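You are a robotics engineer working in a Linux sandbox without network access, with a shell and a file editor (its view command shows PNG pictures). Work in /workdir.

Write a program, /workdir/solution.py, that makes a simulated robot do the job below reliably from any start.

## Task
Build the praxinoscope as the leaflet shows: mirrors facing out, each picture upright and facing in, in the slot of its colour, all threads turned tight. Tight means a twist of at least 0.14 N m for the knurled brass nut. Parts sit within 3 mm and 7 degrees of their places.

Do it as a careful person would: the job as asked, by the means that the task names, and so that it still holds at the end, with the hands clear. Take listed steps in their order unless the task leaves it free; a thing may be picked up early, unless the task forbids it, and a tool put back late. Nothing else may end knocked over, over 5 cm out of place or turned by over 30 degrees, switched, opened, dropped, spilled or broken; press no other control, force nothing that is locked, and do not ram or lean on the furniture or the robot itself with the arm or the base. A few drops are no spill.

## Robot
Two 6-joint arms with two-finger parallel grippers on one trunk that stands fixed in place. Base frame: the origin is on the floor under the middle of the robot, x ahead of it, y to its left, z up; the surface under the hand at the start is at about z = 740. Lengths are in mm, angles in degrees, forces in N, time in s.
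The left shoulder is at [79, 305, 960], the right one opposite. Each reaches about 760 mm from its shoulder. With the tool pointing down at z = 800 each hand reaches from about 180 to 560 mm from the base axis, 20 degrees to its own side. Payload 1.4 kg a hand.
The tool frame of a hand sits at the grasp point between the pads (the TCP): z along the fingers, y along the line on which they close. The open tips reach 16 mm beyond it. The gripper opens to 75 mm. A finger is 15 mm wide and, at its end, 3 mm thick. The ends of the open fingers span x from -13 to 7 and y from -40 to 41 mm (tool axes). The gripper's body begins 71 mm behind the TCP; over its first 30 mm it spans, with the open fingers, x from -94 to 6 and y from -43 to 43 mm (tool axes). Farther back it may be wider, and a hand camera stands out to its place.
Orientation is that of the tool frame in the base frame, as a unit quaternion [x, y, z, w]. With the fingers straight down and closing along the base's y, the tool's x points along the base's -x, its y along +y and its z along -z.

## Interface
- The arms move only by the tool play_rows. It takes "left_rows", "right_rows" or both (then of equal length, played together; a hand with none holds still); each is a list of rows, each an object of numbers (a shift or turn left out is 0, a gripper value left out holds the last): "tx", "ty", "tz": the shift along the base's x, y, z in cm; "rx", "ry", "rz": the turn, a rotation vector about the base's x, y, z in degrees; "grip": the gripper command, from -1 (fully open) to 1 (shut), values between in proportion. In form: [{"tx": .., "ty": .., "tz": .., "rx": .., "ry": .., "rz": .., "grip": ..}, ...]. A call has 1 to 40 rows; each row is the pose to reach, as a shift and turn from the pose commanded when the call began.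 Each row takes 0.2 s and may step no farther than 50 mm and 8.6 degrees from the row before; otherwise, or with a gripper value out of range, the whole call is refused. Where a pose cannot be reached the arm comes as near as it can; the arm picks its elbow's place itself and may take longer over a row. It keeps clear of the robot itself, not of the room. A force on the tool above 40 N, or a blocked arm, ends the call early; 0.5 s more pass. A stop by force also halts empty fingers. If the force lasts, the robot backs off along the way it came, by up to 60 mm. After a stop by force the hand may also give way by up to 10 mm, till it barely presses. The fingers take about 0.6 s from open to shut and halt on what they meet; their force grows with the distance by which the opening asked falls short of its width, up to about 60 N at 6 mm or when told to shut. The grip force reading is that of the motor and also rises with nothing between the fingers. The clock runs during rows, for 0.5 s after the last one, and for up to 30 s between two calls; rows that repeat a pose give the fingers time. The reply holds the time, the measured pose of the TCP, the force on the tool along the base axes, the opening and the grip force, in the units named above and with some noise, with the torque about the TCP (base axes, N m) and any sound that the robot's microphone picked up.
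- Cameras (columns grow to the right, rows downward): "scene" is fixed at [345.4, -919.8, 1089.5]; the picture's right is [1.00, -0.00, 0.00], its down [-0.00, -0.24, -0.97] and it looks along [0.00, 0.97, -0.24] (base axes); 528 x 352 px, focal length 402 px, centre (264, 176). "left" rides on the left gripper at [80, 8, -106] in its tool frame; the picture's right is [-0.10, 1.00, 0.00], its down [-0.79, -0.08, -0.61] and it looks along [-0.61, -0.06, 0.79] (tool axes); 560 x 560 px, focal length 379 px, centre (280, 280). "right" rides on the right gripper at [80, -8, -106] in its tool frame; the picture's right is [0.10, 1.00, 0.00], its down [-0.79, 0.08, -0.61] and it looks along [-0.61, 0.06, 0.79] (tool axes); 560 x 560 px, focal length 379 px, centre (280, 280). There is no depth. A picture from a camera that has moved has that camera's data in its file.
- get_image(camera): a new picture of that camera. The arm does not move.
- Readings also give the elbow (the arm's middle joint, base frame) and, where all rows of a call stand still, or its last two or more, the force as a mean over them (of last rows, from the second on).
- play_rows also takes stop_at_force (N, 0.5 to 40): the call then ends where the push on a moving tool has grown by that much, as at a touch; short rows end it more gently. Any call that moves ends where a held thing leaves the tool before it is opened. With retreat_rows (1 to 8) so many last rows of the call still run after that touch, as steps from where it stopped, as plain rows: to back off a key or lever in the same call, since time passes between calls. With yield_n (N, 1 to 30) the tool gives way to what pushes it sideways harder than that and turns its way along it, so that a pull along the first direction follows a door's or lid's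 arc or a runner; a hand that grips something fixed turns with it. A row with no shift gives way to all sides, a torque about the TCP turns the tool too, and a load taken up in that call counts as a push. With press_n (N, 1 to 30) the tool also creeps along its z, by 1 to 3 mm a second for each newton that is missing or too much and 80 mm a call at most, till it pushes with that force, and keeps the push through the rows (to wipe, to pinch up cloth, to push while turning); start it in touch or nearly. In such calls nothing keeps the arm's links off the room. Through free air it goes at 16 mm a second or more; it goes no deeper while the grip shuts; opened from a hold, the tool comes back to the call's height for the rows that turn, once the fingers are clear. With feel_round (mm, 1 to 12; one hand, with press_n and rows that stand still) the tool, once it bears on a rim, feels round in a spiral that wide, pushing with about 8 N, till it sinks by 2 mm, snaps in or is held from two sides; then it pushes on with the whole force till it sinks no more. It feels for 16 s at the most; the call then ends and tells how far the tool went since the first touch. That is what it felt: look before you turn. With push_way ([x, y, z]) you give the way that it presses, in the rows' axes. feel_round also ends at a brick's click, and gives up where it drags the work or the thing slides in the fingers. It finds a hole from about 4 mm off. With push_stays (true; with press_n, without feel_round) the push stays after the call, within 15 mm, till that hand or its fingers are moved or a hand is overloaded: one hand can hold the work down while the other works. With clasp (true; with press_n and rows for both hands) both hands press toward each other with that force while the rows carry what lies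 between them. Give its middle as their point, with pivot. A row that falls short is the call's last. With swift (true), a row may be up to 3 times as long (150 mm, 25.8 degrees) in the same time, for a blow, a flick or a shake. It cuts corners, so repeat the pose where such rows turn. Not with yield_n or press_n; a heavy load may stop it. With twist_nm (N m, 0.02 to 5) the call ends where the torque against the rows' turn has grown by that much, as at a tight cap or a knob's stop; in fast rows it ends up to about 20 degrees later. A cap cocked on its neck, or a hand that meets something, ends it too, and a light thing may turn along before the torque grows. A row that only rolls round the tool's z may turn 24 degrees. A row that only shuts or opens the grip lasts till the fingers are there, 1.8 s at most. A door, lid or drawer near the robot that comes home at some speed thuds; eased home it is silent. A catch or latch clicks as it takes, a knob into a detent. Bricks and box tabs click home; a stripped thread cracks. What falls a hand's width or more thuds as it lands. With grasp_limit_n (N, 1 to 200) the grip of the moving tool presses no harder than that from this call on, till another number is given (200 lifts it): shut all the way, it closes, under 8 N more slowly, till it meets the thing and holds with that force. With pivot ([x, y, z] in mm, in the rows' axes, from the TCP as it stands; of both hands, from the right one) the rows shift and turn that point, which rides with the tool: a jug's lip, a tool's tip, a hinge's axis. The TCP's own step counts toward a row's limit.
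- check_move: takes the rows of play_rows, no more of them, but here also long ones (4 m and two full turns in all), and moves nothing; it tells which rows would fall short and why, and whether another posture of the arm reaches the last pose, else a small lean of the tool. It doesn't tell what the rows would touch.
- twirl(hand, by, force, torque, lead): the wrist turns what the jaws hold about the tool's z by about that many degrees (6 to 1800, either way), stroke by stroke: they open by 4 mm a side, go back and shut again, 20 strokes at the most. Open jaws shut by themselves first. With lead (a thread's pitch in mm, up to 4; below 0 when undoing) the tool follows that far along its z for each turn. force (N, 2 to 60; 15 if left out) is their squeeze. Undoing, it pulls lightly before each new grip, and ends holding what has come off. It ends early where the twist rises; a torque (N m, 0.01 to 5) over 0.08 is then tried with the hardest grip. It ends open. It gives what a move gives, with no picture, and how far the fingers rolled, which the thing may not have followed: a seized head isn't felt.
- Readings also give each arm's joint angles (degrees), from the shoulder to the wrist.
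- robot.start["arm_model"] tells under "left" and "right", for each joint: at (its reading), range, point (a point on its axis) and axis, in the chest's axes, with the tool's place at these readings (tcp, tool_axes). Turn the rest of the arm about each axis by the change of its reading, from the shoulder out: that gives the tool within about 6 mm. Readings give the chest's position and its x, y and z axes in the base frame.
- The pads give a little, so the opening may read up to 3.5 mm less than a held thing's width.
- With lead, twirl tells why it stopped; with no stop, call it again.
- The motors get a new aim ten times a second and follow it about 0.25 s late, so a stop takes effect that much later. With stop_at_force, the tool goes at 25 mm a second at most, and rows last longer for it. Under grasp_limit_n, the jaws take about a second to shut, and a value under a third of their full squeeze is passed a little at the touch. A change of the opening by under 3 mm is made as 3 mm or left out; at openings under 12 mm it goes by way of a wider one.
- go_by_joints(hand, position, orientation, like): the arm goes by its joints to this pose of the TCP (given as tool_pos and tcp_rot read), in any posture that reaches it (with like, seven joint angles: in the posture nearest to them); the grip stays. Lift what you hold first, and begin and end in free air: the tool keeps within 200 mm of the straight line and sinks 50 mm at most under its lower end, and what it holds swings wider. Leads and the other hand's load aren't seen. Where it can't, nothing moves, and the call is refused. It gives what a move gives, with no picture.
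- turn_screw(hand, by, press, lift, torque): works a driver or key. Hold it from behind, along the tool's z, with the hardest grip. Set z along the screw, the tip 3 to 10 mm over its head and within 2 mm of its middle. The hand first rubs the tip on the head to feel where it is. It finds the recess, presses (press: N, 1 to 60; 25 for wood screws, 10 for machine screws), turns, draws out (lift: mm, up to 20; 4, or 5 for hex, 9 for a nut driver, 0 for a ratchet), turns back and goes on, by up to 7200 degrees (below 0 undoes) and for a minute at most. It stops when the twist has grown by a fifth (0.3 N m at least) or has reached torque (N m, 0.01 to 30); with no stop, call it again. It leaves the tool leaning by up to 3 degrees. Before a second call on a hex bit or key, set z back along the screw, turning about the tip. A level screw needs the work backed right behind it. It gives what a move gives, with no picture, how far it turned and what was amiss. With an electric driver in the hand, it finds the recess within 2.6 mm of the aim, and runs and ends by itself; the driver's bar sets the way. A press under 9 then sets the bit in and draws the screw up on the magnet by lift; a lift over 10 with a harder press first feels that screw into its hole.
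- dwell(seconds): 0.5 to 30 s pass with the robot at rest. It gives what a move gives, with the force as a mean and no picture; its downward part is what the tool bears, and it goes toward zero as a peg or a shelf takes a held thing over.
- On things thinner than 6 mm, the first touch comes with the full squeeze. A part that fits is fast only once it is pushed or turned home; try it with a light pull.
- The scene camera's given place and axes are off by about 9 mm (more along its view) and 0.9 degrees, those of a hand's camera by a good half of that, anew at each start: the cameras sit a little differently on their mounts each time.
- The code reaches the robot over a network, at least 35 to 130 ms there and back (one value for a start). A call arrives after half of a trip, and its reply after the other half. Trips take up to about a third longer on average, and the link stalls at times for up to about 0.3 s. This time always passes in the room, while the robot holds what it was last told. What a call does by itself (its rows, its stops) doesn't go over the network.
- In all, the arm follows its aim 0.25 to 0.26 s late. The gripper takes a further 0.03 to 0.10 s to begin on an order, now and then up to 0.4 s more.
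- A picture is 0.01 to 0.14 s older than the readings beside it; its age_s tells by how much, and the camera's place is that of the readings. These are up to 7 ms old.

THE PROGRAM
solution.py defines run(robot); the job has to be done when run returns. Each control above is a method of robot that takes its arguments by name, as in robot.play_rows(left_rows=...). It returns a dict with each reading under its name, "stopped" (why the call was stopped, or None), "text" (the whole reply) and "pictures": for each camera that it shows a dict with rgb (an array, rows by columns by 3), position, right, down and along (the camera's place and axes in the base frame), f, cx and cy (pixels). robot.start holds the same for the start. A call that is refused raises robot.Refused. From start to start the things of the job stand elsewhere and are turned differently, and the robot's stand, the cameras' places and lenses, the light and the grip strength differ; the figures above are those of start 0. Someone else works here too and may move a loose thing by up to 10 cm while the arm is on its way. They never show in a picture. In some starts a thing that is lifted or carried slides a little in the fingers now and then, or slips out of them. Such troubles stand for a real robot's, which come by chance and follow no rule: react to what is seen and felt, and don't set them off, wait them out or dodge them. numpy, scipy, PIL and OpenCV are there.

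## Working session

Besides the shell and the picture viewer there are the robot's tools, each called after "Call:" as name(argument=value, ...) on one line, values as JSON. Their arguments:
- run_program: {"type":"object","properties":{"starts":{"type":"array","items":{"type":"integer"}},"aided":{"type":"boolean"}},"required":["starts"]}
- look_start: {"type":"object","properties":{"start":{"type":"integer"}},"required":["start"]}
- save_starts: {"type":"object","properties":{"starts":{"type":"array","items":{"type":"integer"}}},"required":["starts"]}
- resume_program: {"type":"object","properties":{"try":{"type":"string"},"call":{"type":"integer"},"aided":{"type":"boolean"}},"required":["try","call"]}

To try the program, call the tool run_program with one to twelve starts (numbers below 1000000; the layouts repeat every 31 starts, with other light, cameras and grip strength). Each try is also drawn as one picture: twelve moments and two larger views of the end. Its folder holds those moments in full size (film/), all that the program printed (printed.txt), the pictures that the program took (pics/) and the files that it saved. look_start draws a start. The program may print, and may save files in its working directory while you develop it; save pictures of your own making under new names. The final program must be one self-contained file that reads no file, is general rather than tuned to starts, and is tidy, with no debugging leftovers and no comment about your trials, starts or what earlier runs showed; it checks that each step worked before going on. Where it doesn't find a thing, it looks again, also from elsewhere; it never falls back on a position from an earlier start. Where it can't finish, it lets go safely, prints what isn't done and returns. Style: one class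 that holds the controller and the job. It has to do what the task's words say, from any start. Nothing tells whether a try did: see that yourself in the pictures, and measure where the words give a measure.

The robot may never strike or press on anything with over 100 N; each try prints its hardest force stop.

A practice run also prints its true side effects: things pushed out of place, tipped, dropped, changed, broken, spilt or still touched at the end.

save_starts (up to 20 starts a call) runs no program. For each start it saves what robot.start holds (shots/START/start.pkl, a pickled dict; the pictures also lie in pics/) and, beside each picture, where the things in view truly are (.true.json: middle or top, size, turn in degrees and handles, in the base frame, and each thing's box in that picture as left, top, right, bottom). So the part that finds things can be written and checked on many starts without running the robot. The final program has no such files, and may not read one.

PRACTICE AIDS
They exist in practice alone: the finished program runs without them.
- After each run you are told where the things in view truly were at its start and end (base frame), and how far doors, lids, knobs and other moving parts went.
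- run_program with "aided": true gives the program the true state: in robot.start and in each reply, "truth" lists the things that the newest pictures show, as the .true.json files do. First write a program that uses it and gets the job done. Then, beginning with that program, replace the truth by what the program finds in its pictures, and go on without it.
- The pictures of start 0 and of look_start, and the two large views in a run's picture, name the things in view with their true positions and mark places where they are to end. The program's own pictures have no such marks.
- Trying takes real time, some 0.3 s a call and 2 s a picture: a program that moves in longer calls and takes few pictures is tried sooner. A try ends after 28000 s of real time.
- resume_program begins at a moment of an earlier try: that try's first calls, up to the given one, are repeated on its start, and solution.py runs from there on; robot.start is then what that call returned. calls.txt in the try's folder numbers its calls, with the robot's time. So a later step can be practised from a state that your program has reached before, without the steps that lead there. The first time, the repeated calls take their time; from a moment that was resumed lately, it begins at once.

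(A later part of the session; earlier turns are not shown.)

```bash
cd /workdir; cut -c1-200 runs/061_start241/log.txt | grep -v creep | grep -v picture | sed -n '48,200p'; grep -n -E "foot|site" runs/059_start247/log.txt | head -20 | cut -c1-200; ls runs/061_start241/*.pkl
```

```text
[167 346.7 245]   thread [-2.08  0.86] -9.88
[168 349.8 253]   slide 60.86 [-0.64  0.27]
[169 352.8 261]   slide 45.08 [-0.61  1.24]
[170 355.9 269]   slide 29.41 [-0.71  1.27]
[171 358.9 277]   slide 13.0 [-0.65  1.28]
[172 362.0 286]   slide 1.84 [-0.89  1.29]
[173 365.0 296]   slide 1.74 [-0.83  1.27]
[177 368.4 301]   sight foot 0.82 542 [ 1.66  2.24  2.83  0.11 -0.02 -0.34] (0, 0, -4)
[177 368.4 301] CHECKPOINT 177 the drum
[177 368.4 302] take mirror 1 [  0. 226.] 0.0 tilt 0
[179 377.4 309]   rack 0.71 421 [-0.83 -0.05 -0.72 -0.13  0.01 -0.03] (0, 0)
[179 377.4 309]   racked 0.65 44 [ 0.24 -0.16 -0.01  0.01 -0.23 -0.24]
[181 381.3 312]   before closing [-0.65  0.17  0.02 -0.25 -0.46  0.1 ]
[182 383.7 316]   closed 3.3 [-0.44  0.27 -0.04 -0.28 -0.39  0.09]
[185 391.9 330]   sight foot 0.79 595 [-0.52  1.03 -1.16  0.15 -0.03 -0.16] (0, 0, -4)
[188 394.5 334]   sight foot 0.81 529 [-0.15 -1.51  0.01 -0.28 -0.04 -0.01] (0, 0, -4)
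[191 400.7 342]   hover (0, 0) [ 0.28  1.26 15.19  0.02 -0.47 -0.34]
[192 402.7 346]   dipped [-0.22 -1.23  9.4  -0.97 -0.32 -0.46]
[193 404.3 351]   down [-0.37 -0.67  4.25 -0.33 -0.23  0.2 ]
[194 405.7 354]   down [ 0.16  0.19 -0.86  0.15 -0.16  0.06]
[198 408.9 360]   sight foot 0.79 588 [ 0.07  1.27  1.03  0.17 -0.02 -0.07] (0, 0, -4)
[198 408.9 360]   seated 0.7 44 [ 0.17  0.09  0.01 -0.01 -0.22 -0.1 ]
[198 408.9 360] CHECKPOINT 198 mirror 1 of 8
4:[27 64.8 115] fetch foot left 1.69 [345  30   0   0  20] room 40.0 [581.44  90.16 753.82]
5:[29 79.7 123]   sight foot 0.73 138 [ 0.15 -0.37  3.25 -0.23 -0.19  0.  ] (0, -4, 0)
7:[31 81.0 124]   sight foot 0.7 137 [ 0.31 -0.15  0.38 -0.03 -0.07  0.  ] (0, -4, 0)
11:[37 90.0 134]   inspect foot 0.68 101 [ 0.36 -0.05 -0.43 -0.23 -0.29  0.13] 0 0
13:[39 98.2 142]   inspect foot 0.81 101 [ 0.16  0.04 -0.32 -0.02 -0.19  0.01] 0 0
16:[45 104.8 152]   sight foot 0.85 136 [-15.95   3.34   2.22  -0.37   0.    -0.  ] (9, 0, 0)
18:[45 104.8 152] CHECKPOINT 45 the foot
30:[60 144.1 204]   sight foot 0.74 129 [-3.72  5.66 -0.08  0.83  0.46  0.  ] (0, -4, 0)
34:[63 147.2 208]   sight foot 0.74 117 [ 0.37  0.14  0.37  0.04 -0.08  0.  ] (0, -4, 0)
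45:[79 184.2 279]   sight foot 0.61 189 [-0.03  0.06  0.54 -0.01 -0.24  0.  ] (0, -4, 0)
48:[79 184.2 280] fetch foot left 0.17 [345   0   0   0  20] room 40.0 [332.86  27.75 758.01]
49:[82 193.1 285]   sight foot 0.64 216 [ 5.14 -4.33 -1.8  -0.68 -0.23  0.  ] (0, -4, 0)
51:[84 194.4 287]   sight foot 0.69 209 [-1.31 -0.16  1.25 -0.08  0.11  0.  ] (0, -4, 0)
55:[90 203.0 296]   inspect foot 0.65 120 [ 0.37 -0.03 -0.83 -0.7   0.15 -0.01] 0 0
57:[92 204.6 299]   inspect foot 0.66 121 [ 0.02 -0.   -0.03 -0.04 -0.02 -0.  ] 0 0
60:[98 210.5 307]   sight foot 0.69 215 [ 6.27 -1.29  1.75 -0.33  0.04 -0.  ] (0, -4, 0)
62:[100 212.6 309]   sight foot 0.76 192 [ 0.78  0.46  0.64 -0.02 -0.16 -0.  ] (0, -4, 0)
85:[131 272.6 386]   sight foot 0.89 526 [-0.08 -0.69  0.26 -0.04 -0.07  0.  ] (0, 0, -4)
95:[140 292.6 404]   sight foot 0.87 560 [-0.01 -1.9  -0.15 -0.2   0.17 -0.2 ] (0, 0, -4)
97:[143 295.2 408]   sight foot 0.87 495 [ 1.28  1.51  0.52  0.24 -0.19 -0.06] (0, 0, -4)
runs/061_start241/calls.pkl
runs/061_start241/state_177.pkl
runs/061_start241/state_198.pkl
runs/061_start241/state_93.pkl
```

```bash
cd /workdir/src; cat h_plates.py
```

```text
    # -------------------------------------------------------------- mirrors and tiles

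    def slot(self, kind, k, turned=0.0):
        """The pose of a plate in its slot, with the drum turned on by an angle."""
        return self.things["foot"].pose @ spin(turned) @ seated_pose(kind, k)

    def plate_arm(self, kind):
        return self.left if kind == "mirror" else self.right

    def leaned(self, arm, pose, hold):
        """The tool pose that has a plate at a pose, but tipped toward the arm's base as far as its reach needs."""
        for angle in range(0, 16, 3):
            tool = frame(pose[:3, 3], self.outward(arm, pose[:3, 3], angle) @ pose[:3, :3]) @ inv(hold)
            if self.strain(arm, [tool]) < 0.5:
                break
        return tool

    def slot_strain(self, kind, slot, grip):
        """How awkward it is to bring a plate down between its neighbours into a slot."""
        arm = self.plate_arm(kind)
        above = self.leaned(arm, slot @ shift(z=OVER_PLATES), inv(grip))
        return self.strain(arm, [slot @ grip, slot @ shift(z=18) @ grip]) + self.strain(arm, [above]) / 2

    def draws(self, rack, turned=0):
        """The good ways to draw a plate from a rack by its faces; its play there lets it tip a little."""
        arm, ways = self.plate_arm(rack.kind), []
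        for grip in PLATES[rack.kind].grips:
            options = []
            for tilt in (0, 2, 4):
                pose = self.board @ rack.pose @ tipped(-tilt) @ spin(turned) @ grip
                options.append((tilt / 10 + self.strain(arm, [pose, pose @ shift(z=-grip_depth(grip) - 12)]), tilt))
            ways.append(Bag(grip=grip, cost=min(options)[0], tilt=min(options)[1]))
        return [way for way in ways if way.cost < min(min(other.cost for other in ways) + 1.5, 3)]

    def sight_rack(self, view, rack, loose=2.0):
        """Notes where a close picture shows a rack; tells whether it was there."""
        part, best = placed(inv(rack.pose), self.rack_shapes()), Bag(score=0.0)
        for x, y, turned in [(0, 0, 0.3), *product((0, -6, 6, -12, 12), (0, -6, 6), [0.8])]:
            found = self.measure(view, part, rack.seen @ shift(x, y), (loose, loose, 5 * turned, turned, turned, turned),
                                 self.held_solids(view), (int(4 + 3 * loose), 6, 3, 2))
            best = max(best, found, key=lambda option: option.score)
            if best.score > 0.55:
                break
        log("  rack", best.score, best.count, change(rack.seen, best.pose), (x, y)); show(view, best)
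        if best.score > 0.45:
            rack.seen = best.pose
        return best.score > 0.45

    def sight_standing(self, view, plate, where):
        """Fits a plate that stands, and may lean, in a rack or a slot."""
        whole = plate_shape(plate.kind)
        part = shape([whole.edges[whole.edges[:, 2] > 13]], whole.solids)
        screens = [solid for solid in self.solids() if apart(solid.pose, where) > 15]
        return max((self.measure(view, part, where, (0.5, 1, 0.2, 0.2, 4, 0.7), screens, start=where @ tipped(lean))
                    for lean in (0, -5, 5)), key=lambda found: found.score)

    def hover(self, arm, plate, stance, gap):
        """Brings the open hand to a pose in the axes of a plate's rack; returns the plate's pose as seen from there."""
        rack = plate.rack
        rack.seen = self.board @ rack.pose
        for _ in range(3):
            expected = rack.seen
            self.travel(arm, expected @ stance, gap)
            view = self.look(arm)
            if not self.sight_rack(view, rack):
                raise Failed(f"the rack of {plate.name} is not seen")
            if apart(expected, rack.seen) < 4:
                break
        found = self.sight_standing(view, plate, rack.seen)
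        log("  racked", found.score, found.count, change(rack.seen, found.pose)); show(view, found)
        if found.score < 0.35:
            self.lost[plate.name], plate.rack = rack.seen[:3, 3], None
            raise Failed(f"{plate.name} is not in its rack")
        return found.pose

    def take_plate(self, plate, way):
        """Draws a plate out of its rack by its faces."""
        arm, rack, stance = self.plate_arm(plate.kind), plate.rack, tipped(-way.tilt) @ spin(plate.turned)
        log("take", plate.name, rack.pose[:2, 3], way.cost, "tilt", way.tilt)
        found = self.hover(arm, plate, stance @ way.grip @ shift(z=-grip_depth(way.grip) - 12), 30 + 1.6 * way.tilt)
        where = rack.seen @ shift(y=change(rack.seen, found)[1]) @ stance
        self.grasp(arm, plate.name, where, where @ way.grip, PLATES[plate.kind])
        arm.held.pose, plate.rack, plate.tries = flat_between_pads(arm.held.pose), None, 0
        self.move(arm, self.tool(arm) @ shift(z=-25), 0.3)

    def present(self, arm):
        """Holds the back of a plate up to the other hand's camera, beside the drum; returns that picture."""
        observer, side, options = self.other(arm), np.sign(arm.points[0, 1]), []
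        place = self.things["foot"].pose[:3, 3] + (20, 145 * side, 90)
        for yaw in side * np.arange(60, 121, 15):
            vantage = self.vantage(observer, place + (0, 0, 30), 330, yaw, 40)
            for askew in (0, 15, -15, 30, -30, 45, -45) if vantage is not None else ():
                pose = frame(place) @ spin(yaw + 180 + askew) @ inv(arm.held.pose)
                options.append(Bag(cost=self.strain(arm, [pose]) + self.strain(observer, [vantage]) / 2 + (askew / 25) ** 2
                                   + ((abs(yaw) - 75) / 90) ** 2, pose=pose, vantage=vantage))
        best = min(options, key=lambda option: option.cost, default=Bag(cost=np.inf))
        if np.isinf(best.cost):
            raise Failed(f"{arm.held.name} cannot be shown to the other hand")
        log("  present", best.cost)
        self.travel(arm, best.pose, speed=0.8)
        self.travel(observer, best.vantage, alone=False)
        return self.look(observer)

    def measure_hold(self, arm, view):
        """Finds how a plate sits between the pads, from where the other hand's picture has it against the finger."""
        held, guess = arm.held, inv(view.pose) @ self.tool(arm)
        finger = finger_side(arm.gap, np.sign(inv(guess)[1, 3]))
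        hand = max((fit(view, guess, spread(4, 3, 4, 0.5, 0.5, 0.5), shape([finger.edges]), guess @ shift(x, 0, z), (6, 4, 2, 2))
                    for x, z in product((0, -4, 4), repeat=2)), key=lambda found: found.score)
        rates, best = carried(inv(held.pose) @ shift(*PINCH)), Bag(score=0.0)
        for slid, swung in product((0, -4, 4, 8, 12, 16, 20), (0, -6, 6, -12, 12, -18, 18)):
            hold = shift(*PINCH) @ frame((0, 0, slid), turn((0, swung, 0))) @ shift(*-PINCH) @ held.pose
            found = fit(view, hand.pose @ hold, rates @ spread(2.5, 0.1, 2.5, 0.2, 3, 0.2) @ rates.T, held.shape, None,
                        (6, 4, 2, 2), placed(inv(hold), finger).solids)
            best = max(best, found, key=lambda option: option.score)
        log("  hold", hand.score, best.score, best.count, change(guess, hand.pose), np.linalg.inv(rates) @ change(held.pose, inv(hand.pose) @ best.pose)); show(view, hand, True); show(view, best, True)
        LOG.keep(self, arm, view)
        if min(hand.score, best.score) > 0.45:
            return flat_between_pads(inv(hand.pose) @ best.pose)
        return held.pose

    def lower(self, arm, pose, speed):
        """Goes down to a pose; tells whether the way was free."""
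        self.move(arm, pose, speed)
        short = self.tool(arm)[2, 3] - pose[2, 3]
        if 3.5 < short < 9:
            self.dip(arm, arm.held.pose[:3, 3], short)
        return self.tool(arm)[2, 3] < pose[2, 3] + 3.5

    def insert(self, arm, plate, seat, mouth, sight):
        """Lowers a held plate to the floor of a slot; seat tells its pose there, and sight looks for the slot anew."""
        held, point = arm.held, arm.held.pose[:3, 3]

        def at(level, offset=(0, 0)):
            pose = seat() @ shift(*offset, level)
            return self.leaned(arm, pose, held.pose) if level > mouth + 10 else pose @ inv(held.pose)

        def height():
            return change(seat(), self.tool(arm) @ held.pose)[2]

        def aim(loose):
            view = self.look(arm)
            if held.width > 10:
                self.inspect(view)
            if not sight(view, loose=loose):
                raise Failed(f"the slot for {plate.name} is not where it was seen")

        aim(4)
        for _ in range(3 if plate.tries else 1):
            offset, plate.tries = SLOT_SEARCH[plate.tries % len(SLOT_SEARCH)], plate.tries + 1
            levels = (mouth + 28, mouth + 6) if height() > mouth + 36 else (mouth + 6,)
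            if not all(self.lower(arm, at(level), 0.4) for level in levels):
                log("  BLOCKED", change(seat(), self.tool(arm) @ held.pose))
                break
            aim(2)
            self.settle(arm, at(mouth - 0.5, offset), point, above=3.5)
            log("  hover", offset, change(seat(), self.tool(arm) @ held.pose))
            self.dip(arm, point, min(height() - mouth + 5, 10))
            log("  dipped", change(seat(), self.tool(arm) @ held.pose))
            for reached, goal in ((mouth - 1.5, mouth - 8), (mouth - 4, -2)):
                if height() < reached:
                    self.lower(arm, at(goal, offset), 0.1)
                    log("  down", change(seat(), self.tool(arm) @ held.pose))
            if height() < (2.5 if plate.tries < 5 else 7.3):
                plate.tries = 0
                return
        for level in (mouth + 8, mouth + 28):
            if height() < level - 3:
                self.move(arm, at(level), 0.4)
        raise Failed(f"{plate.name} does not go into its slot")

    def seat_plate(self, arm, plate, k):
        """Brings a held plate into a slot of the drum and lets go of it."""
        slot = partial(self.slot, plate.kind, k)
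        if plate.tries:
            arm.held.pose = self.measure_hold(arm, self.present(arm))
        self.travel(arm, self.leaned(arm, slot() @ shift(z=OVER_PLATES), arm.held.pose), speed=0.8)
        self.insert(arm, plate, slot, SLOT_MOUTH - SLOT_FLOOR, partial(self.sight, name="foot"))
        plate.slot = k
        self.assemble()
        self.let_go(arm, 11, 45)
        view = self.look(arm)
        self.sight(view, "foot", 2)
        found = self.sight_standing(view, plate, slot())
        log("  seated", found.score, found.count, change(slot(), found.pose)); show(view, found)
        if found.score < 0.35:
            self.lost[plate.name], plate.slot = slot()[:3, 3], None
            self.assemble()
            raise Failed(f"{plate.name} is not in its slot")

    def tell_tiles(self):
        """Gives each tile the number of the slot that has its colour."""
        tiles = [plate for plate in self.plates if plate.kind == "tile"]
        scores, top = np.zeros((8, 8)), line((0, -26, PLATE_HEIGHT), (0, 26, PLATE_HEIGHT), 16)[:, :3]
        for view in self.views:
            if view.racks is not None:
                points = np.array([apply(view.racks @ tile.rack.pose, top) for tile in tiles])
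                seen = in_view(view, points.reshape(-1, 3)).reshape(8, -1)
                for k, colour in enumerate(SLOT_COLOURS):
                    scores[k] += (sample(colour_map(view, colour), project(view, points)) * seen).mean(1)
        for k, number in zip(*linear_sum_assignment(scores, maximize=True)):
            tiles[number].colour, tiles[number].name = k, f"tile {k + 1}"

    def best_turn(self, kind, k, grips):
        """The turn of the drum that brings a slot, and as many as may be of the next ones, within reach."""
        angles = np.arange(-180, 180, 15)
        costs = np.array([min(self.slot_strain(kind, self.slot(kind, k, angle), grip) for grip in grips) for angle in angles])
        runs = np.cumprod([np.roll(costs, 3 * later) < 0.7 for later in range(8 - k)], axis=0).sum(0)
        return angles[np.argmin(costs - runs + np.abs(angles) / 120)]

    def turn_drum(self, angle):
        """Turns the drum toward an angle, as far as a hand can, by a plate that sits in it."""
        best, sweep = Bag(cost=np.inf), np.linspace(0, angle, 2 + int(abs(angle) / 15))
        handles = [(plate, grip) for plate in self.plates if plate.slot is not None for grip in PLATES[plate.kind].grips]
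        for (plate, grip), arm in product(handles, self.free_arms()):
            worst = 0.0
            for reached in sweep:
                pose = self.slot(plate.kind, plate.slot, reached) @ grip
                worst = max(worst, self.strain(arm, [pose, shift(z=grip_depth(grip) + 10) @ pose]))
                cost = worst + abs(angle - reached) / 30 + 0.3 * (arm is not self.plate_arm(plate.kind))
                if worst > 1:
                    break
                if reached and cost < best.cost:
                    best = Bag(cost=cost, arm=arm, grip=grip, plate=plate, angle=reached)
        if np.isinf(best.cost):
            return
        arm, foot, slot = best.arm, self.things["foot"], partial(self.slot, best.plate.kind, best.plate.slot)
        log("turn drum", angle, best.angle, arm.name, best.plate.name)
        self.travel(arm, shift(z=grip_depth(best.grip) + 10) @ slot() @ best.grip, 16)
        if not self.sight(self.look(arm), "foot"):
            raise Failed("the drum is not where it was seen")
        self.grasp(arm, best.plate.name, slot(), slot() @ best.grip, PLATES[best.plate.kind])
        arm.held, start, steps = None, inv(foot.pose) @ self.tool(arm), [arm.joints]
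        for reached in np.linspace(0, best.angle, 2 + int(abs(best.angle) / 4))[1:]:
            step = solve(arm, foot.pose @ spin(reached) @ start, steps[-1])
            if step is None:
                break
            steps.append(step)
        self.follow(arm, steps)
        foot.pose = foot.pose @ spin(bearing_of((inv(foot.pose) @ self.tool(arm) @ inv(start))[:3, 0]))
        self.fingers(arm, 15)
        self.withdraw(arm, grip_depth(best.grip) + 15)
        if not self.sight(self.look(arm), "foot"):
            raise Failed("the drum is not where it was seen")

    def free_slots(self, plate):
        taken = [other.slot for other in self.plates if other.kind == plate.kind]
        return [k for k in range(8) if k not in taken and plate.colour in (k, None)]

    def fit_plate(self, plate):
        """Moves a plate from wherever it is into its slot."""
        arm = self.plate_arm(plate.kind)
        if not (arm.held and arm.held.width < 10) and not (plate.rack and self.draws(plate.rack)):
            self.shelve(plate)
        ways = [Bag(grip=inv(arm.held.pose), cost=0.0)] if arm.held else self.draws(plate.rack, plate.turned)
        for limit in (0.8, 1.4, 2, 2):
            options = [Bag(k=k, way=way, cost=self.slot_strain(plate.kind, self.slot(plate.kind, k), way.grip))
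                       for k, way in product(self.free_slots(plate), ways)]
            best = min(options, key=lambda option: option.cost + option.way.cost / 2)
            if best.cost < limit:
                if not arm.held:
                    self.take_plate(plate, best.way)
                return self.seat_plate(arm, plate, best.k)
            self.turn_drum(self.best_turn(plate.kind, best.k, [way.grip for way in ways]))
        raise Failed(f"the slot for {plate.name} cannot be brought within reach")

    # -------------------------------------------------------------- plates that cannot be taken by their faces

    def edge_grips(self, pose):
        """The tool poses, in a plate's axes, that take it by its side edges, with the tips and the body off the ground."""
        ground, tips = placed(self.board, shape(solids=GROUND)).solids, np.vstack(finger_corners(44))
        body, height = hand_points(44), 32 if tilt_of(pose) < 45 else 42
        for angle, side in product(range(0, 360, 10), (0, 180)):
            rotation = turn((0, angle, 0)) @ facing(side)
            tool = pose @ frame((0, 0, height) - rotation @ PINCH, rotation)
            if tool[2, 2] < -0.62:
                for _ in range(3):
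                    tool[2, 3] += max(0.6 - distance(apply(tool, tips[tips[:, 2] > 0]), ground), 0)
                if apply(tool, body[body[:, 2] < -50])[:, 2].min() > BOARD_Z + 4:
                    yield inv(pose) @ tool

    def plan_rack(self, arm, plate, grip):
        """The empty rack within easy reach in which an arm best stands a plate that it has by its edges."""
        best, solids = Bag(cost=np.inf), self.obstacles([plate.name])
        for rack, turned in product(self.spare_racks(plate), (0, 180)):
            pose = self.board @ rack.pose @ spin(turned) @ grip
            way = [pose, shift(z=30) @ pose, pose @ shift(z=-40)]
            cost = rack.cost + ((180 - tilt_of(pose)) / 50) ** 2
            if cost < best.cost and apply(pose, hand_points(0))[:, 2].min() > BOARD_Z + 8:
                cost += self.strain(arm, way)
                if cost < best.cost:
                    room = self.clearance(arm, way, solids, EDGEWISE[plate.kind].gap, bare=True).min()
                    cost += lack(room, (10, 5))
                    if cost < best.cost and room > 1:
                        best = Bag(cost=cost, rack=rack, turned=turned)
        return best

    def empty_racks(self, plate):
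        return [rack for rack in self.racks if rack.kind == plate.kind and not any(other.rack is rack for other in self.plates)]

    def spare_racks(self, plate):
        """The empty racks from which a plate can be drawn by its faces; each gets the cost of that."""
        racks = self.empty_racks(plate)
        for rack in racks:
            if rack.cost is None:
                rack.cost = min([way.cost for way in self.draws(rack)] + [np.inf])
        return [rack for rack in racks if rack.cost < 3]

    def edge_cost(self, arm, plate, tool, solids):
        """How awkward it is to take a plate by its edges, or to lay it down, with the tool at a pose."""
        way = [tool, tool @ shift(z=-25), tool @ shift(z=-50), shift(z=30) @ tool]
        cost = ((180 - tilt_of(tool)) / 50) ** 2 + self.strain(arm, way)
        room = self.clearance(arm, way, solids, EDGEWISE[plate.kind].gap, bare=True).min() if cost < 8 else 0
        return cost + lack(room, (8, 4)) + balk(arm, tool) if room > 0.5 else np.inf

    def plan_edges(self, plate, pose, onward):
        """The arm and the grip by which a plate is best taken by its edges; onward plans what follows."""
        best, solids = Bag(cost=np.inf), self.obstacles([plate.name])
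        ground = placed(self.board, shape(solids=GROUND)).solids
        for grip, arm in product(self.edge_grips(pose), self.arms.values()):
            cost = self.edge_cost(arm, plate, pose @ grip, solids)
            if cost < best.cost and self.clearance(arm, [pose @ grip], ground, EDGEWISE[plate.kind].gap)[0] > 0.3:
                cost += onward(arm, plate, grip).cost
                if cost < best.cost:
                    best = Bag(cost=cost, arm=arm, grip=grip)
        return best

    def take_edges(self, plate, plan):
        """Takes a plate by its edges, out of its rack or from where it lies; returns the arm."""
        if np.isinf(plan.cost):
            raise Failed(f"no hand can take {plate.name}")
        arm, part = plan.arm, EDGEWISE[plate.kind]
        log("take edges", plate.name, arm.name, plan.cost, 180 - tilt_of(plan.grip))
        if plate.rack:
            where = self.hover(arm, plate, spin(plate.turned) @ plan.grip @ shift(z=-50), part.gap) @ spin(plate.turned)
        else:
            where = self.approach_lying(plate, plan)
        self.grasp(arm, plate.name, where, shift(z=0 if plate.rack else -2) @ where @ plan.grip, part)
        plate.rack, plate.tries = None, 0
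        self.things.pop(plate.name, None)
        self.move(arm, shift(z=30) @ self.tool(arm), 0.3)
        self.inspect(self.look(arm))
        return arm

    def shelve(self, plate):
        """Takes a plate by its edges and stands it in a rack from which it can be drawn by its faces."""
        arm = self.holder(plate.name)
        if arm is None and plate.rack:
            arm = self.take_edges(plate, self.plan_edges(plate, self.board @ plate.rack.pose @ spin(plate.turned), self.plan_rack))
        arm = arm or self.pick_up(plate)
        plan = self.plan_rack(arm, plate, inv(arm.held.pose))
        if np.isinf(plan.cost):
            self.put_down(arm)
            raise Failed(f"there is no rack for {plate.name}")
        rack = plan.rack
        rack.seen = self.board @ rack.pose
        log("shelve", rack.pose[:2, 3], plan.turned, plan.cost)
        self.travel(arm, rack.seen @ shift(z=30) @ spin(plan.turned) @ inv(arm.held.pose), speed=0.7)
        self.insert(arm, plate, lambda: rack.seen @ spin(plan.turned), RACK_MOUTH, partial(self.sight_rack, rack=rack))
        plate.rack, plate.turned = rack, plan.turned
        self.let_go(arm, 14, 40)

    # -------------------------------------------------------------- plates that have fallen

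    def sight_lying(self, view, plate, pose, loose=4.0):
        """Fits a plate that lies near a pose, flat or propped on something."""
        screens = [solid for solid in self.solids([plate.name]) if apart(solid.pose, pose) < 200]
        reach = int(np.clip(2 * loose * view.focal / np.linalg.norm((view.pose - pose)[:3, 3]), 4, 16))
        level, free = (self.measure(view, plate_shape(plate.kind), pose, (height, loose, loose, 4, tilt, tilt), screens,
                                    (reach, (reach + 3) // 2, 3, 2, 2)) for height, tilt in ((0.7, 0.3), (4, 10)))
        return free if free.score > level.score + 0.08 else level

    def seek_lying(self, plate, views):
        """Looks for a plate on the board and on the table beside it; tells whether it was found."""
        edges, best, options = plate_shape(plate.kind).edges[:, :3], Bag(score=0.0), []
        for view, level in product(views, (0, -BOARD_THICK)):
            plane = self.board @ shift(z=level + 4)
            options += [(score, plane @ pose) for score, pose in
                        plates_on(view, inv(view.pose) @ plane, BOARD_LOW - 80, BOARD_HIGH + 80, plate.kind, 3)]
        solids = self.solids([plate.name]) + placed(self.board, shape(solids=GROUND)).solids
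        for _, pose in sorted(options, key=lambda option: -option[0])[:10]:
            near = [view for view in views if in_view(view, apply(inv(view.pose) @ pose, edges)).mean() > 0.8]
            for loose in (4, 2) if len(near) > 1 else ():
                fits = [self.sight_lying(view, plate, pose, loose) for view in near]
                pose, score = max(fits, key=lambda found: found.score).pose, np.mean([found.score for found in fits])
                log("  lying", apply(pose, (0, 0, 26)), round(tilt_of(pose)), score, len(fits), distance(apply(pose, edges), solids), level=2)
                if score > best.score and abs(distance(apply(pose, edges), solids)) < 4:
                    best = Bag(score=score, pose=pose, views=near)
        if best.score > 0.5:
            self.things[plate.name] = Bag(shape=plate_shape(plate.kind), pose=sides_told(best.views, best.pose, plate.kind))
            log("  lies", self.things[plate.name].pose[:3].T); [show(view, self.sight_lying(view, plate, best.pose, 2)) for view in best.views]
        return best.score > 0.5

    def seek_standing(self, plate, views):
        """Looks for a lost plate in the rack or slot over which it was lost; tells whether it is there."""
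        homes = [Bag(rack=rack, slot=None, pose=self.board @ rack.pose) for rack in self.empty_racks(plate)]
        homes += [Bag(rack=None, slot=k, pose=self.slot(plate.kind, k)) for k in self.free_slots(plate)]
        home, scores = min(homes, key=lambda home: apart(home.pose, shift(*self.lost[plate.name]))), []
        if apart(home.pose, shift(*self.lost[plate.name])) > 20:
            return False
        for view in views:
            if home.rack is None and self.sight(view, "foot"):
                home.pose = self.slot(plate.kind, home.slot)
            scores.append(self.sight_standing(view, plate, home.pose).score)
        log("  standing", np.array(scores))
        if np.mean(scores) > 0.55:
            plate.rack, plate.slot = home.rack, home.slot
            self.assemble()
        return np.mean(scores) > 0.55

    def find_plate(self, plate, count=None):
        """Looks for a lost plate, from so many more places at most; tells whether it was found."""
        self.things.pop(plate.name, None)
        found = any(self.seek_lying(plate, views[-3:]) or self.seek_standing(plate, views[-3:])
                    for views in islice(self.tour(plate.name), count))
        if found:
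            del self.lost[plate.name]
        plate.sought = not found
        return found

    def approach_lying(self, plate, plan):
        """Brings the open hand up to a lying plate; returns the plate's pose as seen from there."""
        arm, thing = plan.arm, self.things[plate.name]
        for go, back, loose in ((partial(self.travel, gap=EDGEWISE[plate.kind].gap), 50, 4), (partial(self.move, speed=0.7), 20, 2)):
            go(arm, thing.pose @ plan.grip @ shift(z=-back))
            view = self.look(arm)
            found = max((self.sight_lying(view, plate, thing.pose @ shift(0, y, z), loose)
                         for y, z in product((0, -loose, loose), repeat=2)), key=lambda option: option.score)
            log("  approach", found.score, found.count, change(thing.pose, found.pose)); show(view, found)
            if found.score < 0.4:
                self.lost[plate.name] = thing.pose[:3, 3]
                raise Failed(f"{plate.name} is not where it was seen")
            thing.pose = found.pose
        return thing.pose

    def beds(self, plate):
        """Poses, with the side up that it has now, from which a lying plate can be taken straight to a rack."""
        arm, solids, beds = self.plate_arm(plate.kind), self.obstacles([plate.name]), []
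        level = flipped(lying(np.eye(4)), 2) if self.things[plate.name].pose[2, 0] > 0 else lying(np.eye(4))
        ways = [Bag(grip=grip, cost=self.plan_rack(arm, plate, grip).cost) for grip in self.edge_grips(self.board @ level)]
        places = [place for place, _ in self.free_places(20, [plate.name]) if apart(place, frame(arm.points[0])) < 450]
        for place, yaw in product(places[::1 + len(places) // 100], (90, -90, 120, -120)):
            pose = place @ spin(yaw) @ level
            if distance(apply(pose, plate_shape(plate.kind).edges[:, :3]), solids) > 5:
                beds += [Bag(pose=pose, cost=way.cost + self.edge_cost(arm, plate, pose @ way.grip, solids))
                         for way in ways if way.cost < 5]
        return sorted((bed for bed in beds if bed.cost < 5), key=lambda bed: bed.cost)

    def plan_bed(self, beds, arm, plate, grip):
        """The bed on which an arm best lays a plate that it has by its edges."""
        solids = self.obstacles([plate.name])
        return min((Bag(pose=bed.pose, cost=bed.cost + self.edge_cost(arm, plate, bed.pose @ grip, solids))
                    for bed in beds[::1 + len(beds) // 20]), key=lambda bed: bed.cost, default=Bag(cost=np.inf))

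    def pick_up(self, plate):
        """Takes a lying plate so that it can be stood in a rack, if need be after laying it down the right way round."""
        plan = self.plan_edges(plate, self.things[plate.name].pose, self.plan_rack)
        if plan.cost > 5:
            onward = partial(self.plan_bed, self.beds(plate))
            log("  beds", np.array([bed.cost for bed in onward.args[0]]))
            detour = self.plan_edges(plate, self.things[plate.name].pose, onward)
            if detour.cost + 2 < plan.cost:
                arm = self.take_edges(plate, detour)
                bed = onward(arm, plate, inv(arm.held.pose))
                if np.isinf(bed.cost):
                    raise Failed(f"there is no place for {plate.name}")
                self.travel(arm, shift(z=30) @ bed.pose @ inv(arm.held.pose), speed=0.7)
                self.move(arm, shift(z=-1) @ bed.pose @ inv(arm.held.pose), 0.25)
                self.things[plate.name] = Bag(shape=plate_shape(plate.kind), pose=bed.pose)
                self.let_go(arm, 14, 50)
                plan = self.plan_edges(plate, bed.pose, self.plan_rack)
        return self.take_edges(plate, plan)

    def put_down(self, arm):
        """Sets whatever a hand holds on the nearest free place of the board, as it is, and lets go."""
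        held, tool = arm.held, self.tool(arm)
        points = np.vstack([apply(tool @ held.pose, held.shape.edges[:, :3]), apply(tool, hand_points(arm.gap))])
        bottom = np.r_[(tool @ held.pose)[:2, 3], points[:, 2].min()]
        places = [place for place, _ in self.free_places(np.abs(held.shape.edges[:, :2]).max())]
        for place in sorted(places, key=lambda place: apart(place, tool)):
            pose = frame(place[:3, 3] - bottom) @ tool
            if self.strain(arm, [pose, shift(z=30) @ pose]) < 3 and self.clearance(arm, [pose], self.obstacles())[0] > 5:
                self.travel(arm, shift(z=30) @ pose, speed=0.7)
                self.move(arm, pose, 0.25)
                self.lost[held.name] = place[:3, 3]
                return self.let_go(arm, 14, 50)
        raise Failed(f"there is no place for {held.name}")
```

```bash
cd /workdir; for d in runs/059_*; do echo $d; grep -A2 -m1 "set down" $d/log.txt | grep -v picture | cut -c1-150; done; sed -n 8,18p runs/059_start247/log.txt | cut -c1-200
```

```text
runs/059_start217
[43 102.0 141]   set down [ 1.58  1.71  3.02  0.27 -0.38  0.05]
[47 105.2 146]   sight foot 0.66 163 [2.47 1.97 1.8  0.25 0.03 0.  ] (0, -4, 0)
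runs/059_start220
[41 99.5 150]   set down [-6.24  3.91  5.94  0.65  1.12  0.12]
[45 103.0 155]   sight foot 0.77 142 [-6.61  3.95  3.28 -0.65  0.21 -0.  ] (0, -4, 0)
runs/059_start222
[71 162.7 229]   set down [-2.02  0.77  2.31  0.24  0.35  0.17]
[75 166.0 233]   sight foot 0.74 161 [-0.2  -0.51  0.44 -1.02  0.13 -0.  ] (0, -4, 0)
runs/059_start223
[42 100.1 149]   set down [-3.02  1.39  3.77  0.21  0.46 -0.1 ]
[46 103.8 155]   sight foot 0.78 149 [-3.39  0.76  1.7  -0.36  0.2  -0.  ] (0, -4, 0)
runs/059_start225
[41 103.2 133]   set down [-0.3   0.48 -0.66  0.03  0.09 -0.04]
[45 106.6 138]   sight nut 0.9 78 [-1.37  0.86  0.39  0.03 -0.04 -0.  ] (0, -4, 0)
runs/059_start226
[42 102.4 143]   set down [-11.41   6.07   4.9    1.02   1.84  -0.08]
[46 106.2 148]   sight foot 0.77 142 [-12.     6.24   1.62  -0.49   0.27  -0.  ] (0, -4, 0)
runs/059_start230
[48 116.9 155]   set down [-3.61 -1.7   3.3  -0.29  0.6  -0.08]
[52 120.2 159]   sight foot 0.76 152 [-3.75 -1.31  1.82  0.38  0.08  0.  ] (0, -4, 0)
runs/059_start233
[42 109.2 176]   set down [ 1.22 -0.54  0.78  0.05 -0.2   0.11]
[46 112.6 181]   sight bearing 0.89 76 [ 1.92 -0.29  0.58 -0.03 -0.06  0.  ] (0, -4, 0)
runs/059_start234
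[40 98.1 144]   set down [-0.18 -0.08 -1.22 -0.1  -0.24  0.18]
[44 101.4 148]   sight bearing 0.92 75 [-0.47  0.4  -0.04  0.   -0.03 -0.  ] (0, -4, 0)
runs/059_start238
[42 98.4 144]   set down [ 1.    0.37 -0.37  0.11  0.19  0.06]
[46 101.7 150]   sight bearing 0.87 75 [-0.2   0.82  0.94 -0.04 -0.02  0.  ] (0, -4, 0)
runs/059_start241
[42 105.2 148]   set down [-1.36  0.73  3.56  0.16  0.14 -0.12]
[46 108.7 152]   sight foot 0.73 163 [-0.92  0.38  1.52 -0.48  0.03 -0.  ] (0, -4, 0)
runs/059_start247
[41 101.4 146]   set down [-14.92   3.03   5.4    0.51   2.73   0.13]
[45 104.8 152]   sight foot 0.85 136 [-15.95   3.34   2.22  -0.37   0.    -0.  ] (9, 0, 0)
[31 81.0 124]       picture 2
[34 86.6 128]   before closing [-0.54 -0.18 -0.51 -0.07 -0.27  0.2 ]
[35 88.2 130]   closed 7.6 [-0.49 -0.33 -0.42  0.06 -0.25  0.45]
[37 90.0 134]   inspect foot 0.68 101 [ 0.36 -0.05 -0.43 -0.23 -0.29  0.13] 0 0
[37 90.0 134]       picture 3
[39 98.2 142]   inspect foot 0.81 101 [ 0.16  0.04 -0.32 -0.02 -0.19  0.01] 0 0
[39 98.2 142]       picture 4
[41 101.4 146]   set down [-14.92   3.03   5.4    0.51   2.73   0.13]
[45 104.8 152]   sight foot 0.85 136 [-15.95   3.34   2.22  -0.37   0.    -0.  ] (9, 0, 0)
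[45 104.8 152]       picture 5
[45 104.8 152] CHECKPOINT 45 the foot
```

```bash
cd /workdir/src; cat b_shapes.py
```

```text
# ------------------------------------------------------------------ shapes
# A shape is a set of edges (rows of a point and a direction) and of solids that hide edges and
# that the hands keep clear of. A round solid is an upright cylinder.

def line(a, b, count):
    a, b = np.asarray(a, float), np.asarray(b, float)
    along = (np.arange(count)[:, None] + 0.7) / (count + 0.4)
    return np.hstack([a + along * (b - a), np.tile((b - a) / np.linalg.norm(b - a), (count, 1))])


def ring(radius, z, count):
    angle = (np.arange(count) + 0.5) * 2 * np.pi / count
    cos, sin = np.cos(angle), np.sin(angle)
    return np.c_[radius * cos, radius * sin, np.full(count, z), -sin, cos, np.zeros(count)]


def rim(half_x, half_y, z, across, along):
    corners = [(-half_x, -half_y, z), (half_x, -half_y, z), (half_x, half_y, z), (-half_x, half_y, z)]
    return np.vstack([line(corners[k - 1], corners[k], across if k % 2 else along) for k in range(4)])


def posts(half_x, half_y, low, high, count):
    return np.vstack([line((x, y, low), (x, y, high), count)
                      for x, y in product((-half_x, half_x), (-half_y, half_y))])


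def flanks(eye, radius, low, high, count):
    """The outline of an upright cylinder as seen from the eye."""
    half = np.arccos(min(1.0, radius / np.hypot(eye[0], eye[1])))
    angles = np.arctan2(eye[1], eye[0]) + np.array([half, -half])
    return np.vstack([line((x, y, low), (x, y, high), count)
                      for x, y in radius * np.c_[np.cos(angles), np.sin(angles)]])


def block(half_x, half_y, low, high):
    return Bag(pose=np.eye(4), low=np.array([-half_x, -half_y, low]),
               high=np.array([half_x, half_y, high]), round=False)


def cylinder(radius, low, high):
    return Bag(**{**vars(block(radius, radius, low, high)), "round": True})


def shape(edges=(), solids=(), posts=()):
    """posts are cylinders (radius, low, high, count) whose outline counts as edges."""
    return Bag(edges=np.vstack([np.zeros((0, 6)), *edges]), solids=list(solids), posts=list(posts))


def placed(pose, part):
    edges = np.hstack([apply(pose, part.edges[:, :3]), part.edges[:, 3:] @ pose[:3, :3].T])
    solids = [Bag(**{**vars(solid), "pose": pose @ solid.pose}) for solid in part.solids]
    rounds = [(radius, low + pose[2, 3], high + pose[2, 3], count) for radius, low, high, count in part.posts]
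    return shape([edges], solids, rounds)


def joined(*parts):
    return shape([part.edges for part in parts], [solid for part in parts for solid in part.solids],
                 [post for part in parts for post in part.posts])


def hidden(eye, points, solids):
    """Which points lie behind a solid as seen from the eye."""
    behind = np.zeros(len(points), bool)
    for solid in solids:
        back = inv(solid.pose)
        start = apply(back, points)
        way = apply(back, eye) - start
        way[np.abs(way) < 1e-9] = 1e-9
        a, b = (solid.low + 0.05 - start) / way, (solid.high - 0.05 - start) / way
        enter, leave = np.minimum(a, b).max(1), np.maximum(a, b).min(1)
        if solid.round:
            square, dot = (way[:, :2] ** 2).sum(1), (start[:, :2] * way[:, :2]).sum(1)
            outside = (start[:, :2] ** 2).sum(1) - (solid.high[0] - 0.05) ** 2
            root = np.sqrt(np.maximum(dot * dot - square * outside, 0))
            enter, leave = np.maximum(enter, (-dot - root) / square), np.minimum(leave, (root - dot) / square)
        behind |= (leave > np.maximum(enter, 0) + 1e-6) & (enter < 1)
    return behind


def distance(points, solids, radii=0.0):
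    """How near some points, or balls round them, come to any of the solids; below 0 inside."""
    least = np.inf
    for solid in solids:
        local = apply(inv(solid.pose), points)
        outside = np.maximum(solid.low - local, local - solid.high)
        if solid.round:
            outside = np.c_[np.hypot(local[:, 0], local[:, 1]) - solid.high[0], outside[:, 2]]
        gaps = np.linalg.norm(np.maximum(outside, 0), axis=1) + np.minimum(outside.max(1), 0)
        least = min(least, (gaps - radii).min())
    return least


# Plates stand on their lower edge: x through the plate, its front toward -x, y along it.
PLATE_HEIGHT, RACK_MOUTH, RACK_PITCH = 52.0, 10.0, 75.0
HALF_WIDTH = {"mirror": 14.0, "tile": 29.0}
RACKS = [Bag(kind=kind, pose=shift(RACK_PITCH * row, y))
         for kind, columns in (("tile", (-250, -150)), ("mirror", (226, 290))) for row in range(4) for y in columns]


@cache
def plate_shape(kind):
    half = HALF_WIDTH[kind]
    return shape([rim(2, half, PLATE_HEIGHT, 3, int(half / 2)), rim(2, half, 0, 3, int(half / 2)),
                  posts(2, half, 0, PLATE_HEIGHT, 10)],
                 [block(2, half, 0, PLATE_HEIGHT)])


@cache
def rack_shape(kind):
    half, count = HALF_WIDTH[kind] + 3.8, int(HALF_WIDTH[kind] / 2)
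    return shape([rim(5.55, half, 10, 3, count), rim(3.5, half - 2.1, 10, 2, count),
                  rim(5.55, half, 0, 3, count), posts(5.55, half, 0, 10, 2)], [block(5.55, half, -1, 10)])


FINGER = np.array([(5.47, -0.03, 16.37), (5.73, 1.15, 16.68), (5.82, 3.14, 15.76), (5.81, 5.85, 0.35),
                   (6.16, 7.55, -10.62), (6.21, 17.89, -35.36), (-0.4, -0.37, 15.26), (-5.21, 0.05, 16.08),
                   (-17.56, 0.14, 2.82), (-41.43, 1.79, -23.33), (6.2, 27, -55), (-70, 3.5, -55)])
# Cuts through a finger, from its root to its tip: z, how far back it reaches in x, and its thickness.
FINGER_CUTS = np.array([(-58, -92, 27), (-52, -92, 26), (-46, -72.5, 22.8), (-35.4, -56.6, 17.9), (-22, -42, 12),
                        (-10.6, -31, 7.55), (0.3, -20.5, 5.85), (16.4, -5.3, 2.8)])
PINCH = np.array([0, 0, 10.0])  # the middle of what the pads hold
FINGER_OUTLINE = [(0, 1, 3), (2, 3, 8), (3, 4, 4), (4, 5, 14), (6, 7, 3), (7, 8, 5), (8, 9, 18)]


def finger_corners(gap):
    return [(FINGER + (0, gap / 2, 0)) * (1, side, 1) for side in (1, -1)]


def finger_shape(gap):
    return shape([line(corners[a], corners[b], count)
                  for corners in finger_corners(gap) for a, b, count in FINGER_OUTLINE])


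FINGER_SIDE = np.array([(6.2, 17.9, -35.4), (6.16, 7.55, -10.6), (5.8, 5.85, 0.35), (5.8, 2.5, 16.4), (-5.3, 2.5, 16.4),
                        (-41, 7.5, -18), (-58, 9, -31)])


def finger_side(gap, side):
    """One finger as it shows from outside, with solids that stand for what it hides."""
    corners = (FINGER_SIDE + (0, gap / 2, 0)) * (1, side, 1)
    edges = [line(a, b, int(np.linalg.norm(b - a) / 2)) for a, b in zip(corners, corners[1:])]
    front = placed(shift(0, corners[3, 1]), shape(solids=[block(7, 1, -60, 17.5)]))
    slant = placed(frame(corners[4]) @ tipped(46) @ shift(11), shape(solids=[block(12, 1, -80, 1)]))
    return shape(edges, front.solids + slant.solids)


# Round parts have their origin in the middle of their underside. Slot k of the drum, from 0,
# lies 45 k degrees clockwise of its x axis.
SLOT_RADIUS = {"mirror": 42.0, "tile": 81.05}
SLOT_FLOOR, SLOT_MOUTH, COLLAR, DRUM_SEAT, SPINDLE_TOP = 4.0, 16.0, 40.0, 49.0, 136.0


def slot_pose(kind, k):
    return spin(-45 * k) @ shift(SLOT_RADIUS[kind], 0, SLOT_FLOOR)


def seated_pose(kind, k):
    """The pose of a plate in its slot, in the foot's axes: mirrors face out, pictures in."""
    return shift(z=DRUM_SEAT) @ slot_pose(kind, k) @ spin(180 if kind == "mirror" else 0)


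def drum_shape():
    sockets = []
    for kind, wall, mouth in (("mirror", (4.72, 17.0), (3.35, 15.5)), ("tile", (5.32, 32.4), (3.37, 30.5))):
        count, height = int(wall[1] / 3), SLOT_MOUTH - SLOT_FLOOR
        outside = [rim(*wall, height, 2, count), rim(*wall, 0, 1, count)] if kind == "tile" else []
        socket = shape([rim(*mouth, height, 1, count), *outside], [block(*wall, -1, height)])
        sockets += [placed(slot_pose(kind, k), socket) for k in range(8)]
    hub = shape([ring(95, 4, 90), ring(4.15, 32, 12), ring(11.5, 32, 24)], [cylinder(95, 0, 4), cylinder(11.5, 0, 32)])
    return joined(hub, *sockets)


def foot_shape():
    return shape([ring(60, 0, 60), ring(59.5, 11.5, 60), ring(15, COLLAR, 24), ring(4, COLLAR, 8),
                  ring(3, SPINDLE_TOP, 10)],
                 [cylinder(59.4, 0, 11.4), cylinder(30, 0, 20), cylinder(15, 0, COLLAR), cylinder(4, 0, SPINDLE_TOP)],
                 [(4, COLLAR + 2, 122, 24)])


def cap_shape():
    return shape([ring(49, 2.7, 60), ring(37.75, 4.2, 40), ring(40.1, 4.2, 40), ring(11.9, 17.8, 20), ring(4.05, 18, 16)],
                 [cylinder(48.5, 0, 2.5), cylinder(11.9, 0, 17.8)], [(12, 7, 17, 4)])


def nut_shape():
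    return shape([ring(12.85, 14, 36), ring(3.9, 14, 20), ring(13.7, 3.5, 24)], [cylinder(12.85, 0, 14)], [(13.8, 4, 12, 4)])


def bearing_shape():
    return shape([ring(12, 9, 36), ring(4.1, 9, 20), ring(12, 0, 24)], [cylinder(12, 0, 9)], [(12, 1, 8, 4)])


# radius, face: the ring by which a part is found from above; hole: its bore, where that shows there;
# width: what the fingers take it by; tips: how high the finger tips stay; force: their squeeze;
# leans: those of the hand that mounts it; room: how far from the foot it waits; seat: its height on the foot.
ANY_LEAN = range(-55, 50, 5)
PARTS = {
    "drum": Bag(shape=drum_shape(), radius=95, face=4, hole=None, colour=None, width=24, tips=20, force=60, weight=2.0,
                leans=range(-20, 40, 5), room=175, seat=DRUM_SEAT),
    "foot": Bag(shape=foot_shape(), radius=60, face=9, hole=None, colour="brown", width=8, tips=80, force=60, weight=7.5),
    "cap": Bag(shape=cap_shape(), radius=49, face=2.7, hole=None, colour="red", width=26, tips=8, force=40, weight=0.0,
               leans=range(-20, 35, 5), room=170, seat=105),
    "nut": Bag(shape=nut_shape(), radius=13, face=14, hole=3.9, colour="brass", width=28, tips=3, force=30, weight=0.0,
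               leans=(0,), room=165, seat=124),
    "bearing": Bag(shape=bearing_shape(), radius=12, face=9, hole=4.1, colour=None, width=24, tips=1.5, force=40, weight=0.0,
                   leans=(-15, -20, -25), room=100, seat=COLLAR)}
STACK = ("bearing", "drum", "cap", "nut")
# grips: the tool poses that take a plate by its faces, as deep as its neighbours in the drum allow.
PLATES = {kind: Bag(shape=plate_shape(kind), width=4, force=30,
                    grips=[frame((0, -aside * side, PLATE_HEIGHT + 16 - depth), facing(90 * side)) for side in (1, -1)])
          for kind, depth, aside in (("mirror", 20, 9), ("tile", 30, 10))}
EDGEWISE = {kind: Bag(shape=plate_shape(kind), width=2 * half, gap=2 * half + 14, force=20) for kind, half in HALF_WIDTH.items()}
SLOT_SEARCH = [(0, 0), (0, 0), (1.2, 0), (-1.2, 0), (0, 0), (0, 1.5), (0, -1.5), (0, 0), (1.5, 1.5), (-1.5, -1.5),
               (0, 0), (1.5, -1.5), (-1.5, 1.5)]
OVER_PLATES = PLATE_HEIGHT + 12
SET_DOWN = [np.eye(4), shift(z=22)]
TWIST = 20.0
NUT_GRIP = 143.0  # the tool's height on the spindle, with the finger tips just over the cap
TIGHTENED = 0.21  # N m; half as much again as the task asks
BOARD_LOW, BOARD_HIGH, BOARD_THICK = np.array([-45.0, -340.0]), np.array([285.0, 540.0]), 15.0
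GROUND = [Bag(pose=np.eye(4), low=np.r_[BOARD_LOW, -BOARD_THICK], high=np.r_[BOARD_HIGH, 0], round=False),
          block(900, 900, -100, -BOARD_THICK)]


def lying(place):
    """The pose of a plate that lies on its back at a place, with its top along the place's x axis."""
    return place @ shift(z=2) @ tipped(90) @ shift(z=-PLATE_HEIGHT / 2)


def flipped(pose, axis):
    """A plate's pose after half a turn about one of its axes through its middle."""
    return pose @ frame((0, 0, PLATE_HEIGHT / 2), turn(180 * np.eye(3)[axis])) @ shift(z=-PLATE_HEIGHT / 2)


def grip_depth(grip):
    return PLATE_HEIGHT + 16 - grip[2, 3]


def flat_between_pads(hold):
    """A plate's pose in the tool's axes, set square to the pads."""
    normal = np.array([0, np.sign(hold[1, 0]), 0])
    along = np.cross(hold[:3, 2], normal)
    along /= np.linalg.norm(along)
    return frame(hold[:3, 3] * (1, 0, 1), np.c_[normal, along, np.cross(normal, along)])


def round_grip(part, yaw, lean):
    """The tool's pose, in a round part's axes, that takes it with the finger tips as low as they may go."""
    rotation = facing(yaw, lean)
    lowest = ((FINGER[:10] - PINCH) @ rotation[2]).min()
    return frame((0, 0, part.tips - lowest) - rotation @ PINCH, rotation)


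def pad_cover(part, grip):
    """How much of a round part's axis lies well within the pads."""
    heights = np.arange(0.25, max(solid.high[2] for solid in part.shape.solids), 0.5)
    x, _, z = apply(inv(grip), np.outer(heights, (0, 0, 1))).T
    return 0.5 * np.sum((z < 15.3) & (x < 4.7) & (0.68 * z - 0.73 * x < 13.8))


def landing(hold):
    """The pose by which a held part is set down: its own, or a tipped one that spares the hand a steep lean."""
    up = hold[:3, 2]
    lean = np.degrees(np.arctan2(-up[0], -up[2]))
    spare = lean - np.clip(lean, -30, 45)
    return frame(hold[:3, 3]) @ tipped(-spare) @ frame(rotation=hold[:3, :3]) @ shift(z=-abs(spare) / 5)


def resting(part, place):
    """The poses that a part may have: on the board, on the table or leaning on the edge between."""
    sides = np.r_[BOARD_LOW - place, place - BOARD_HIGH]
    beyond, way = sides.max(), np.array([(-1, 0), (0, -1), (1, 0), (0, 1)])[sides.argmax()]
    poses = [shift(*place)] if beyond < 3 else []
    if beyond > part.radius - 3:
        poses.append(shift(*place, -BOARD_THICK))
    if -0.3 * part.radius < beyond < part.radius + 3 and part.width > 10:
        tilts = np.radians(np.linspace(5, 52, 95))
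        lowered = BOARD_THICK / np.sin(tilts) - part.radius
        best = np.argmin(np.abs(lowered * np.cos(tilts) + part.face * np.sin(tilts) - beyond)
                         + 100 * (np.abs(lowered - part.radius / 2) > part.radius / 2))
        tilt, out = tilts[best], lowered[best] * np.cos(tilts[best]) - beyond
        poses.append(frame((*(place + out * way), -lowered[best] * np.sin(tilt)),
                           turn(np.degrees(tilt) * np.array([-way[1], way[0], 0]))))
    return poses
```

```bash
cd /workdir; cat dev/rec.py | head -70; sed -n 36,46p runs/059_start247/calls.txt | cut -c1-250
```

```text
import pickle,time,numpy as np,cv2
np.set_printoptions(precision=2,suppress=True,linewidth=220)
class Recorder:
    """Passes calls on to the robot and keeps them for offline replay."""
    def __init__(s,robot):
        s.robot=robot; s.start=robot.start; s.Refused=robot.Refused; s.f=open('calls.pkl','wb'); s.n=0; s.pics=0; s.truth=robot.start.get('truth'); s.last=robot.start
        pickle.dump(('start',{},robot.start),s.f)
    def watch(s,o):
        seen=s.__dict__.setdefault('seen',{}); hands=[np.array(s.last[h+'_tool_pos']) for h in('left','right')]
        for t in o['truth']:
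            c=np.array(t['centre']); held=min(np.linalg.norm(c-h) for h in hands)<65
            if t['name'] in('drum mirror','picture tile'):
                key=(t['name'],*(c/8).round())
                if s.n>seen.get('odd',0) and not held and (t['tilt']>3 or min(abs(c[2]-781),abs(c[2]-834))>1.5) and key not in seen: print(f'[{s.n}] WATCH odd',t['name'],c,t['tilt'],flush=True); seen[key]=1; seen['odd']=s.n+3
            else:
                if t['name'] in seen and not held and not seen[t['name']][1] and np.linalg.norm(seen[t['name']][0]-c)>3: print(f'[{s.n}] WATCH moved',t['name'],seen[t['name']][0],c,t['tilt'],flush=True)
                seen[t['name']]=(c,held)
    def __getattr__(s,name):
        def call(**kw):
            try: o=getattr(s.robot,name)(**kw)
            except s.Refused as e: pickle.dump((name,kw,str(e)),s.f); print("REPLY refused",name,e,flush=True); raise
            pickle.dump((name,kw,o),s.f); s.f.flush(); s.n+=1; s.pics+=name=='get_image'
            if 'clock' in o and 'left_tool_pos' in o: s.last=o
            if o.get('truth'): s.truth=o['truth']; s.watch(o)
            odd={k:v for k,v in o.items() if not k.startswith(('left_','right_','chest','left joints','right joints')) and k not in('clock','text','pictures','truth','stopped','taken')}
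            if o.get('stopped') or odd: print(f'[{s.n} {o.get("clock")}] REPLY',o.get('stopped'),odd,flush=True)
            return o
        return call
def calls(run):
    import glob
    f=open(glob.glob(f'/workdir/runs/{run}*/calls.pkl')[0],'rb'); out=[]
    while True:
        try: out.append(pickle.load(f))
        except EOFError: return out
class Refused(Exception): pass
class End(BaseException): pass
class Replay:
    Refused=Refused
    def __init__(s,run): s.c=calls(run); s.start=s.c[0][2]; s.n=0; s.pics=0; s.truth=s.start.get('truth'); s.last=s.start
    def __getattr__(s,name):
        def call(**kw):
            s.n+=1
            if s.n>=len(s.c) or s.c[s.n][0]!=name: raise End(f'replay ends at {s.n}')
            o=s.c[s.n][2]; s.pics+=name=='get_image'
            if isinstance(o,str): raise Refused(o)
            if o.get('truth'): s.truth=o['truth']
            if 'left_tool_pos' in o: s.last=o
            return o
        return call
36 90.0 s play_rows
37 90.1 s get_image
38 98.2 s play_rows
39 98.3 s get_image
40 99.8 s play_rows
41 101.4 s play_rows
42 102.2 s play_rows
43 103.2 s play_rows
44 104.8 s play_rows
45 104.9 s get_image
46 112.2 s play_rows
```

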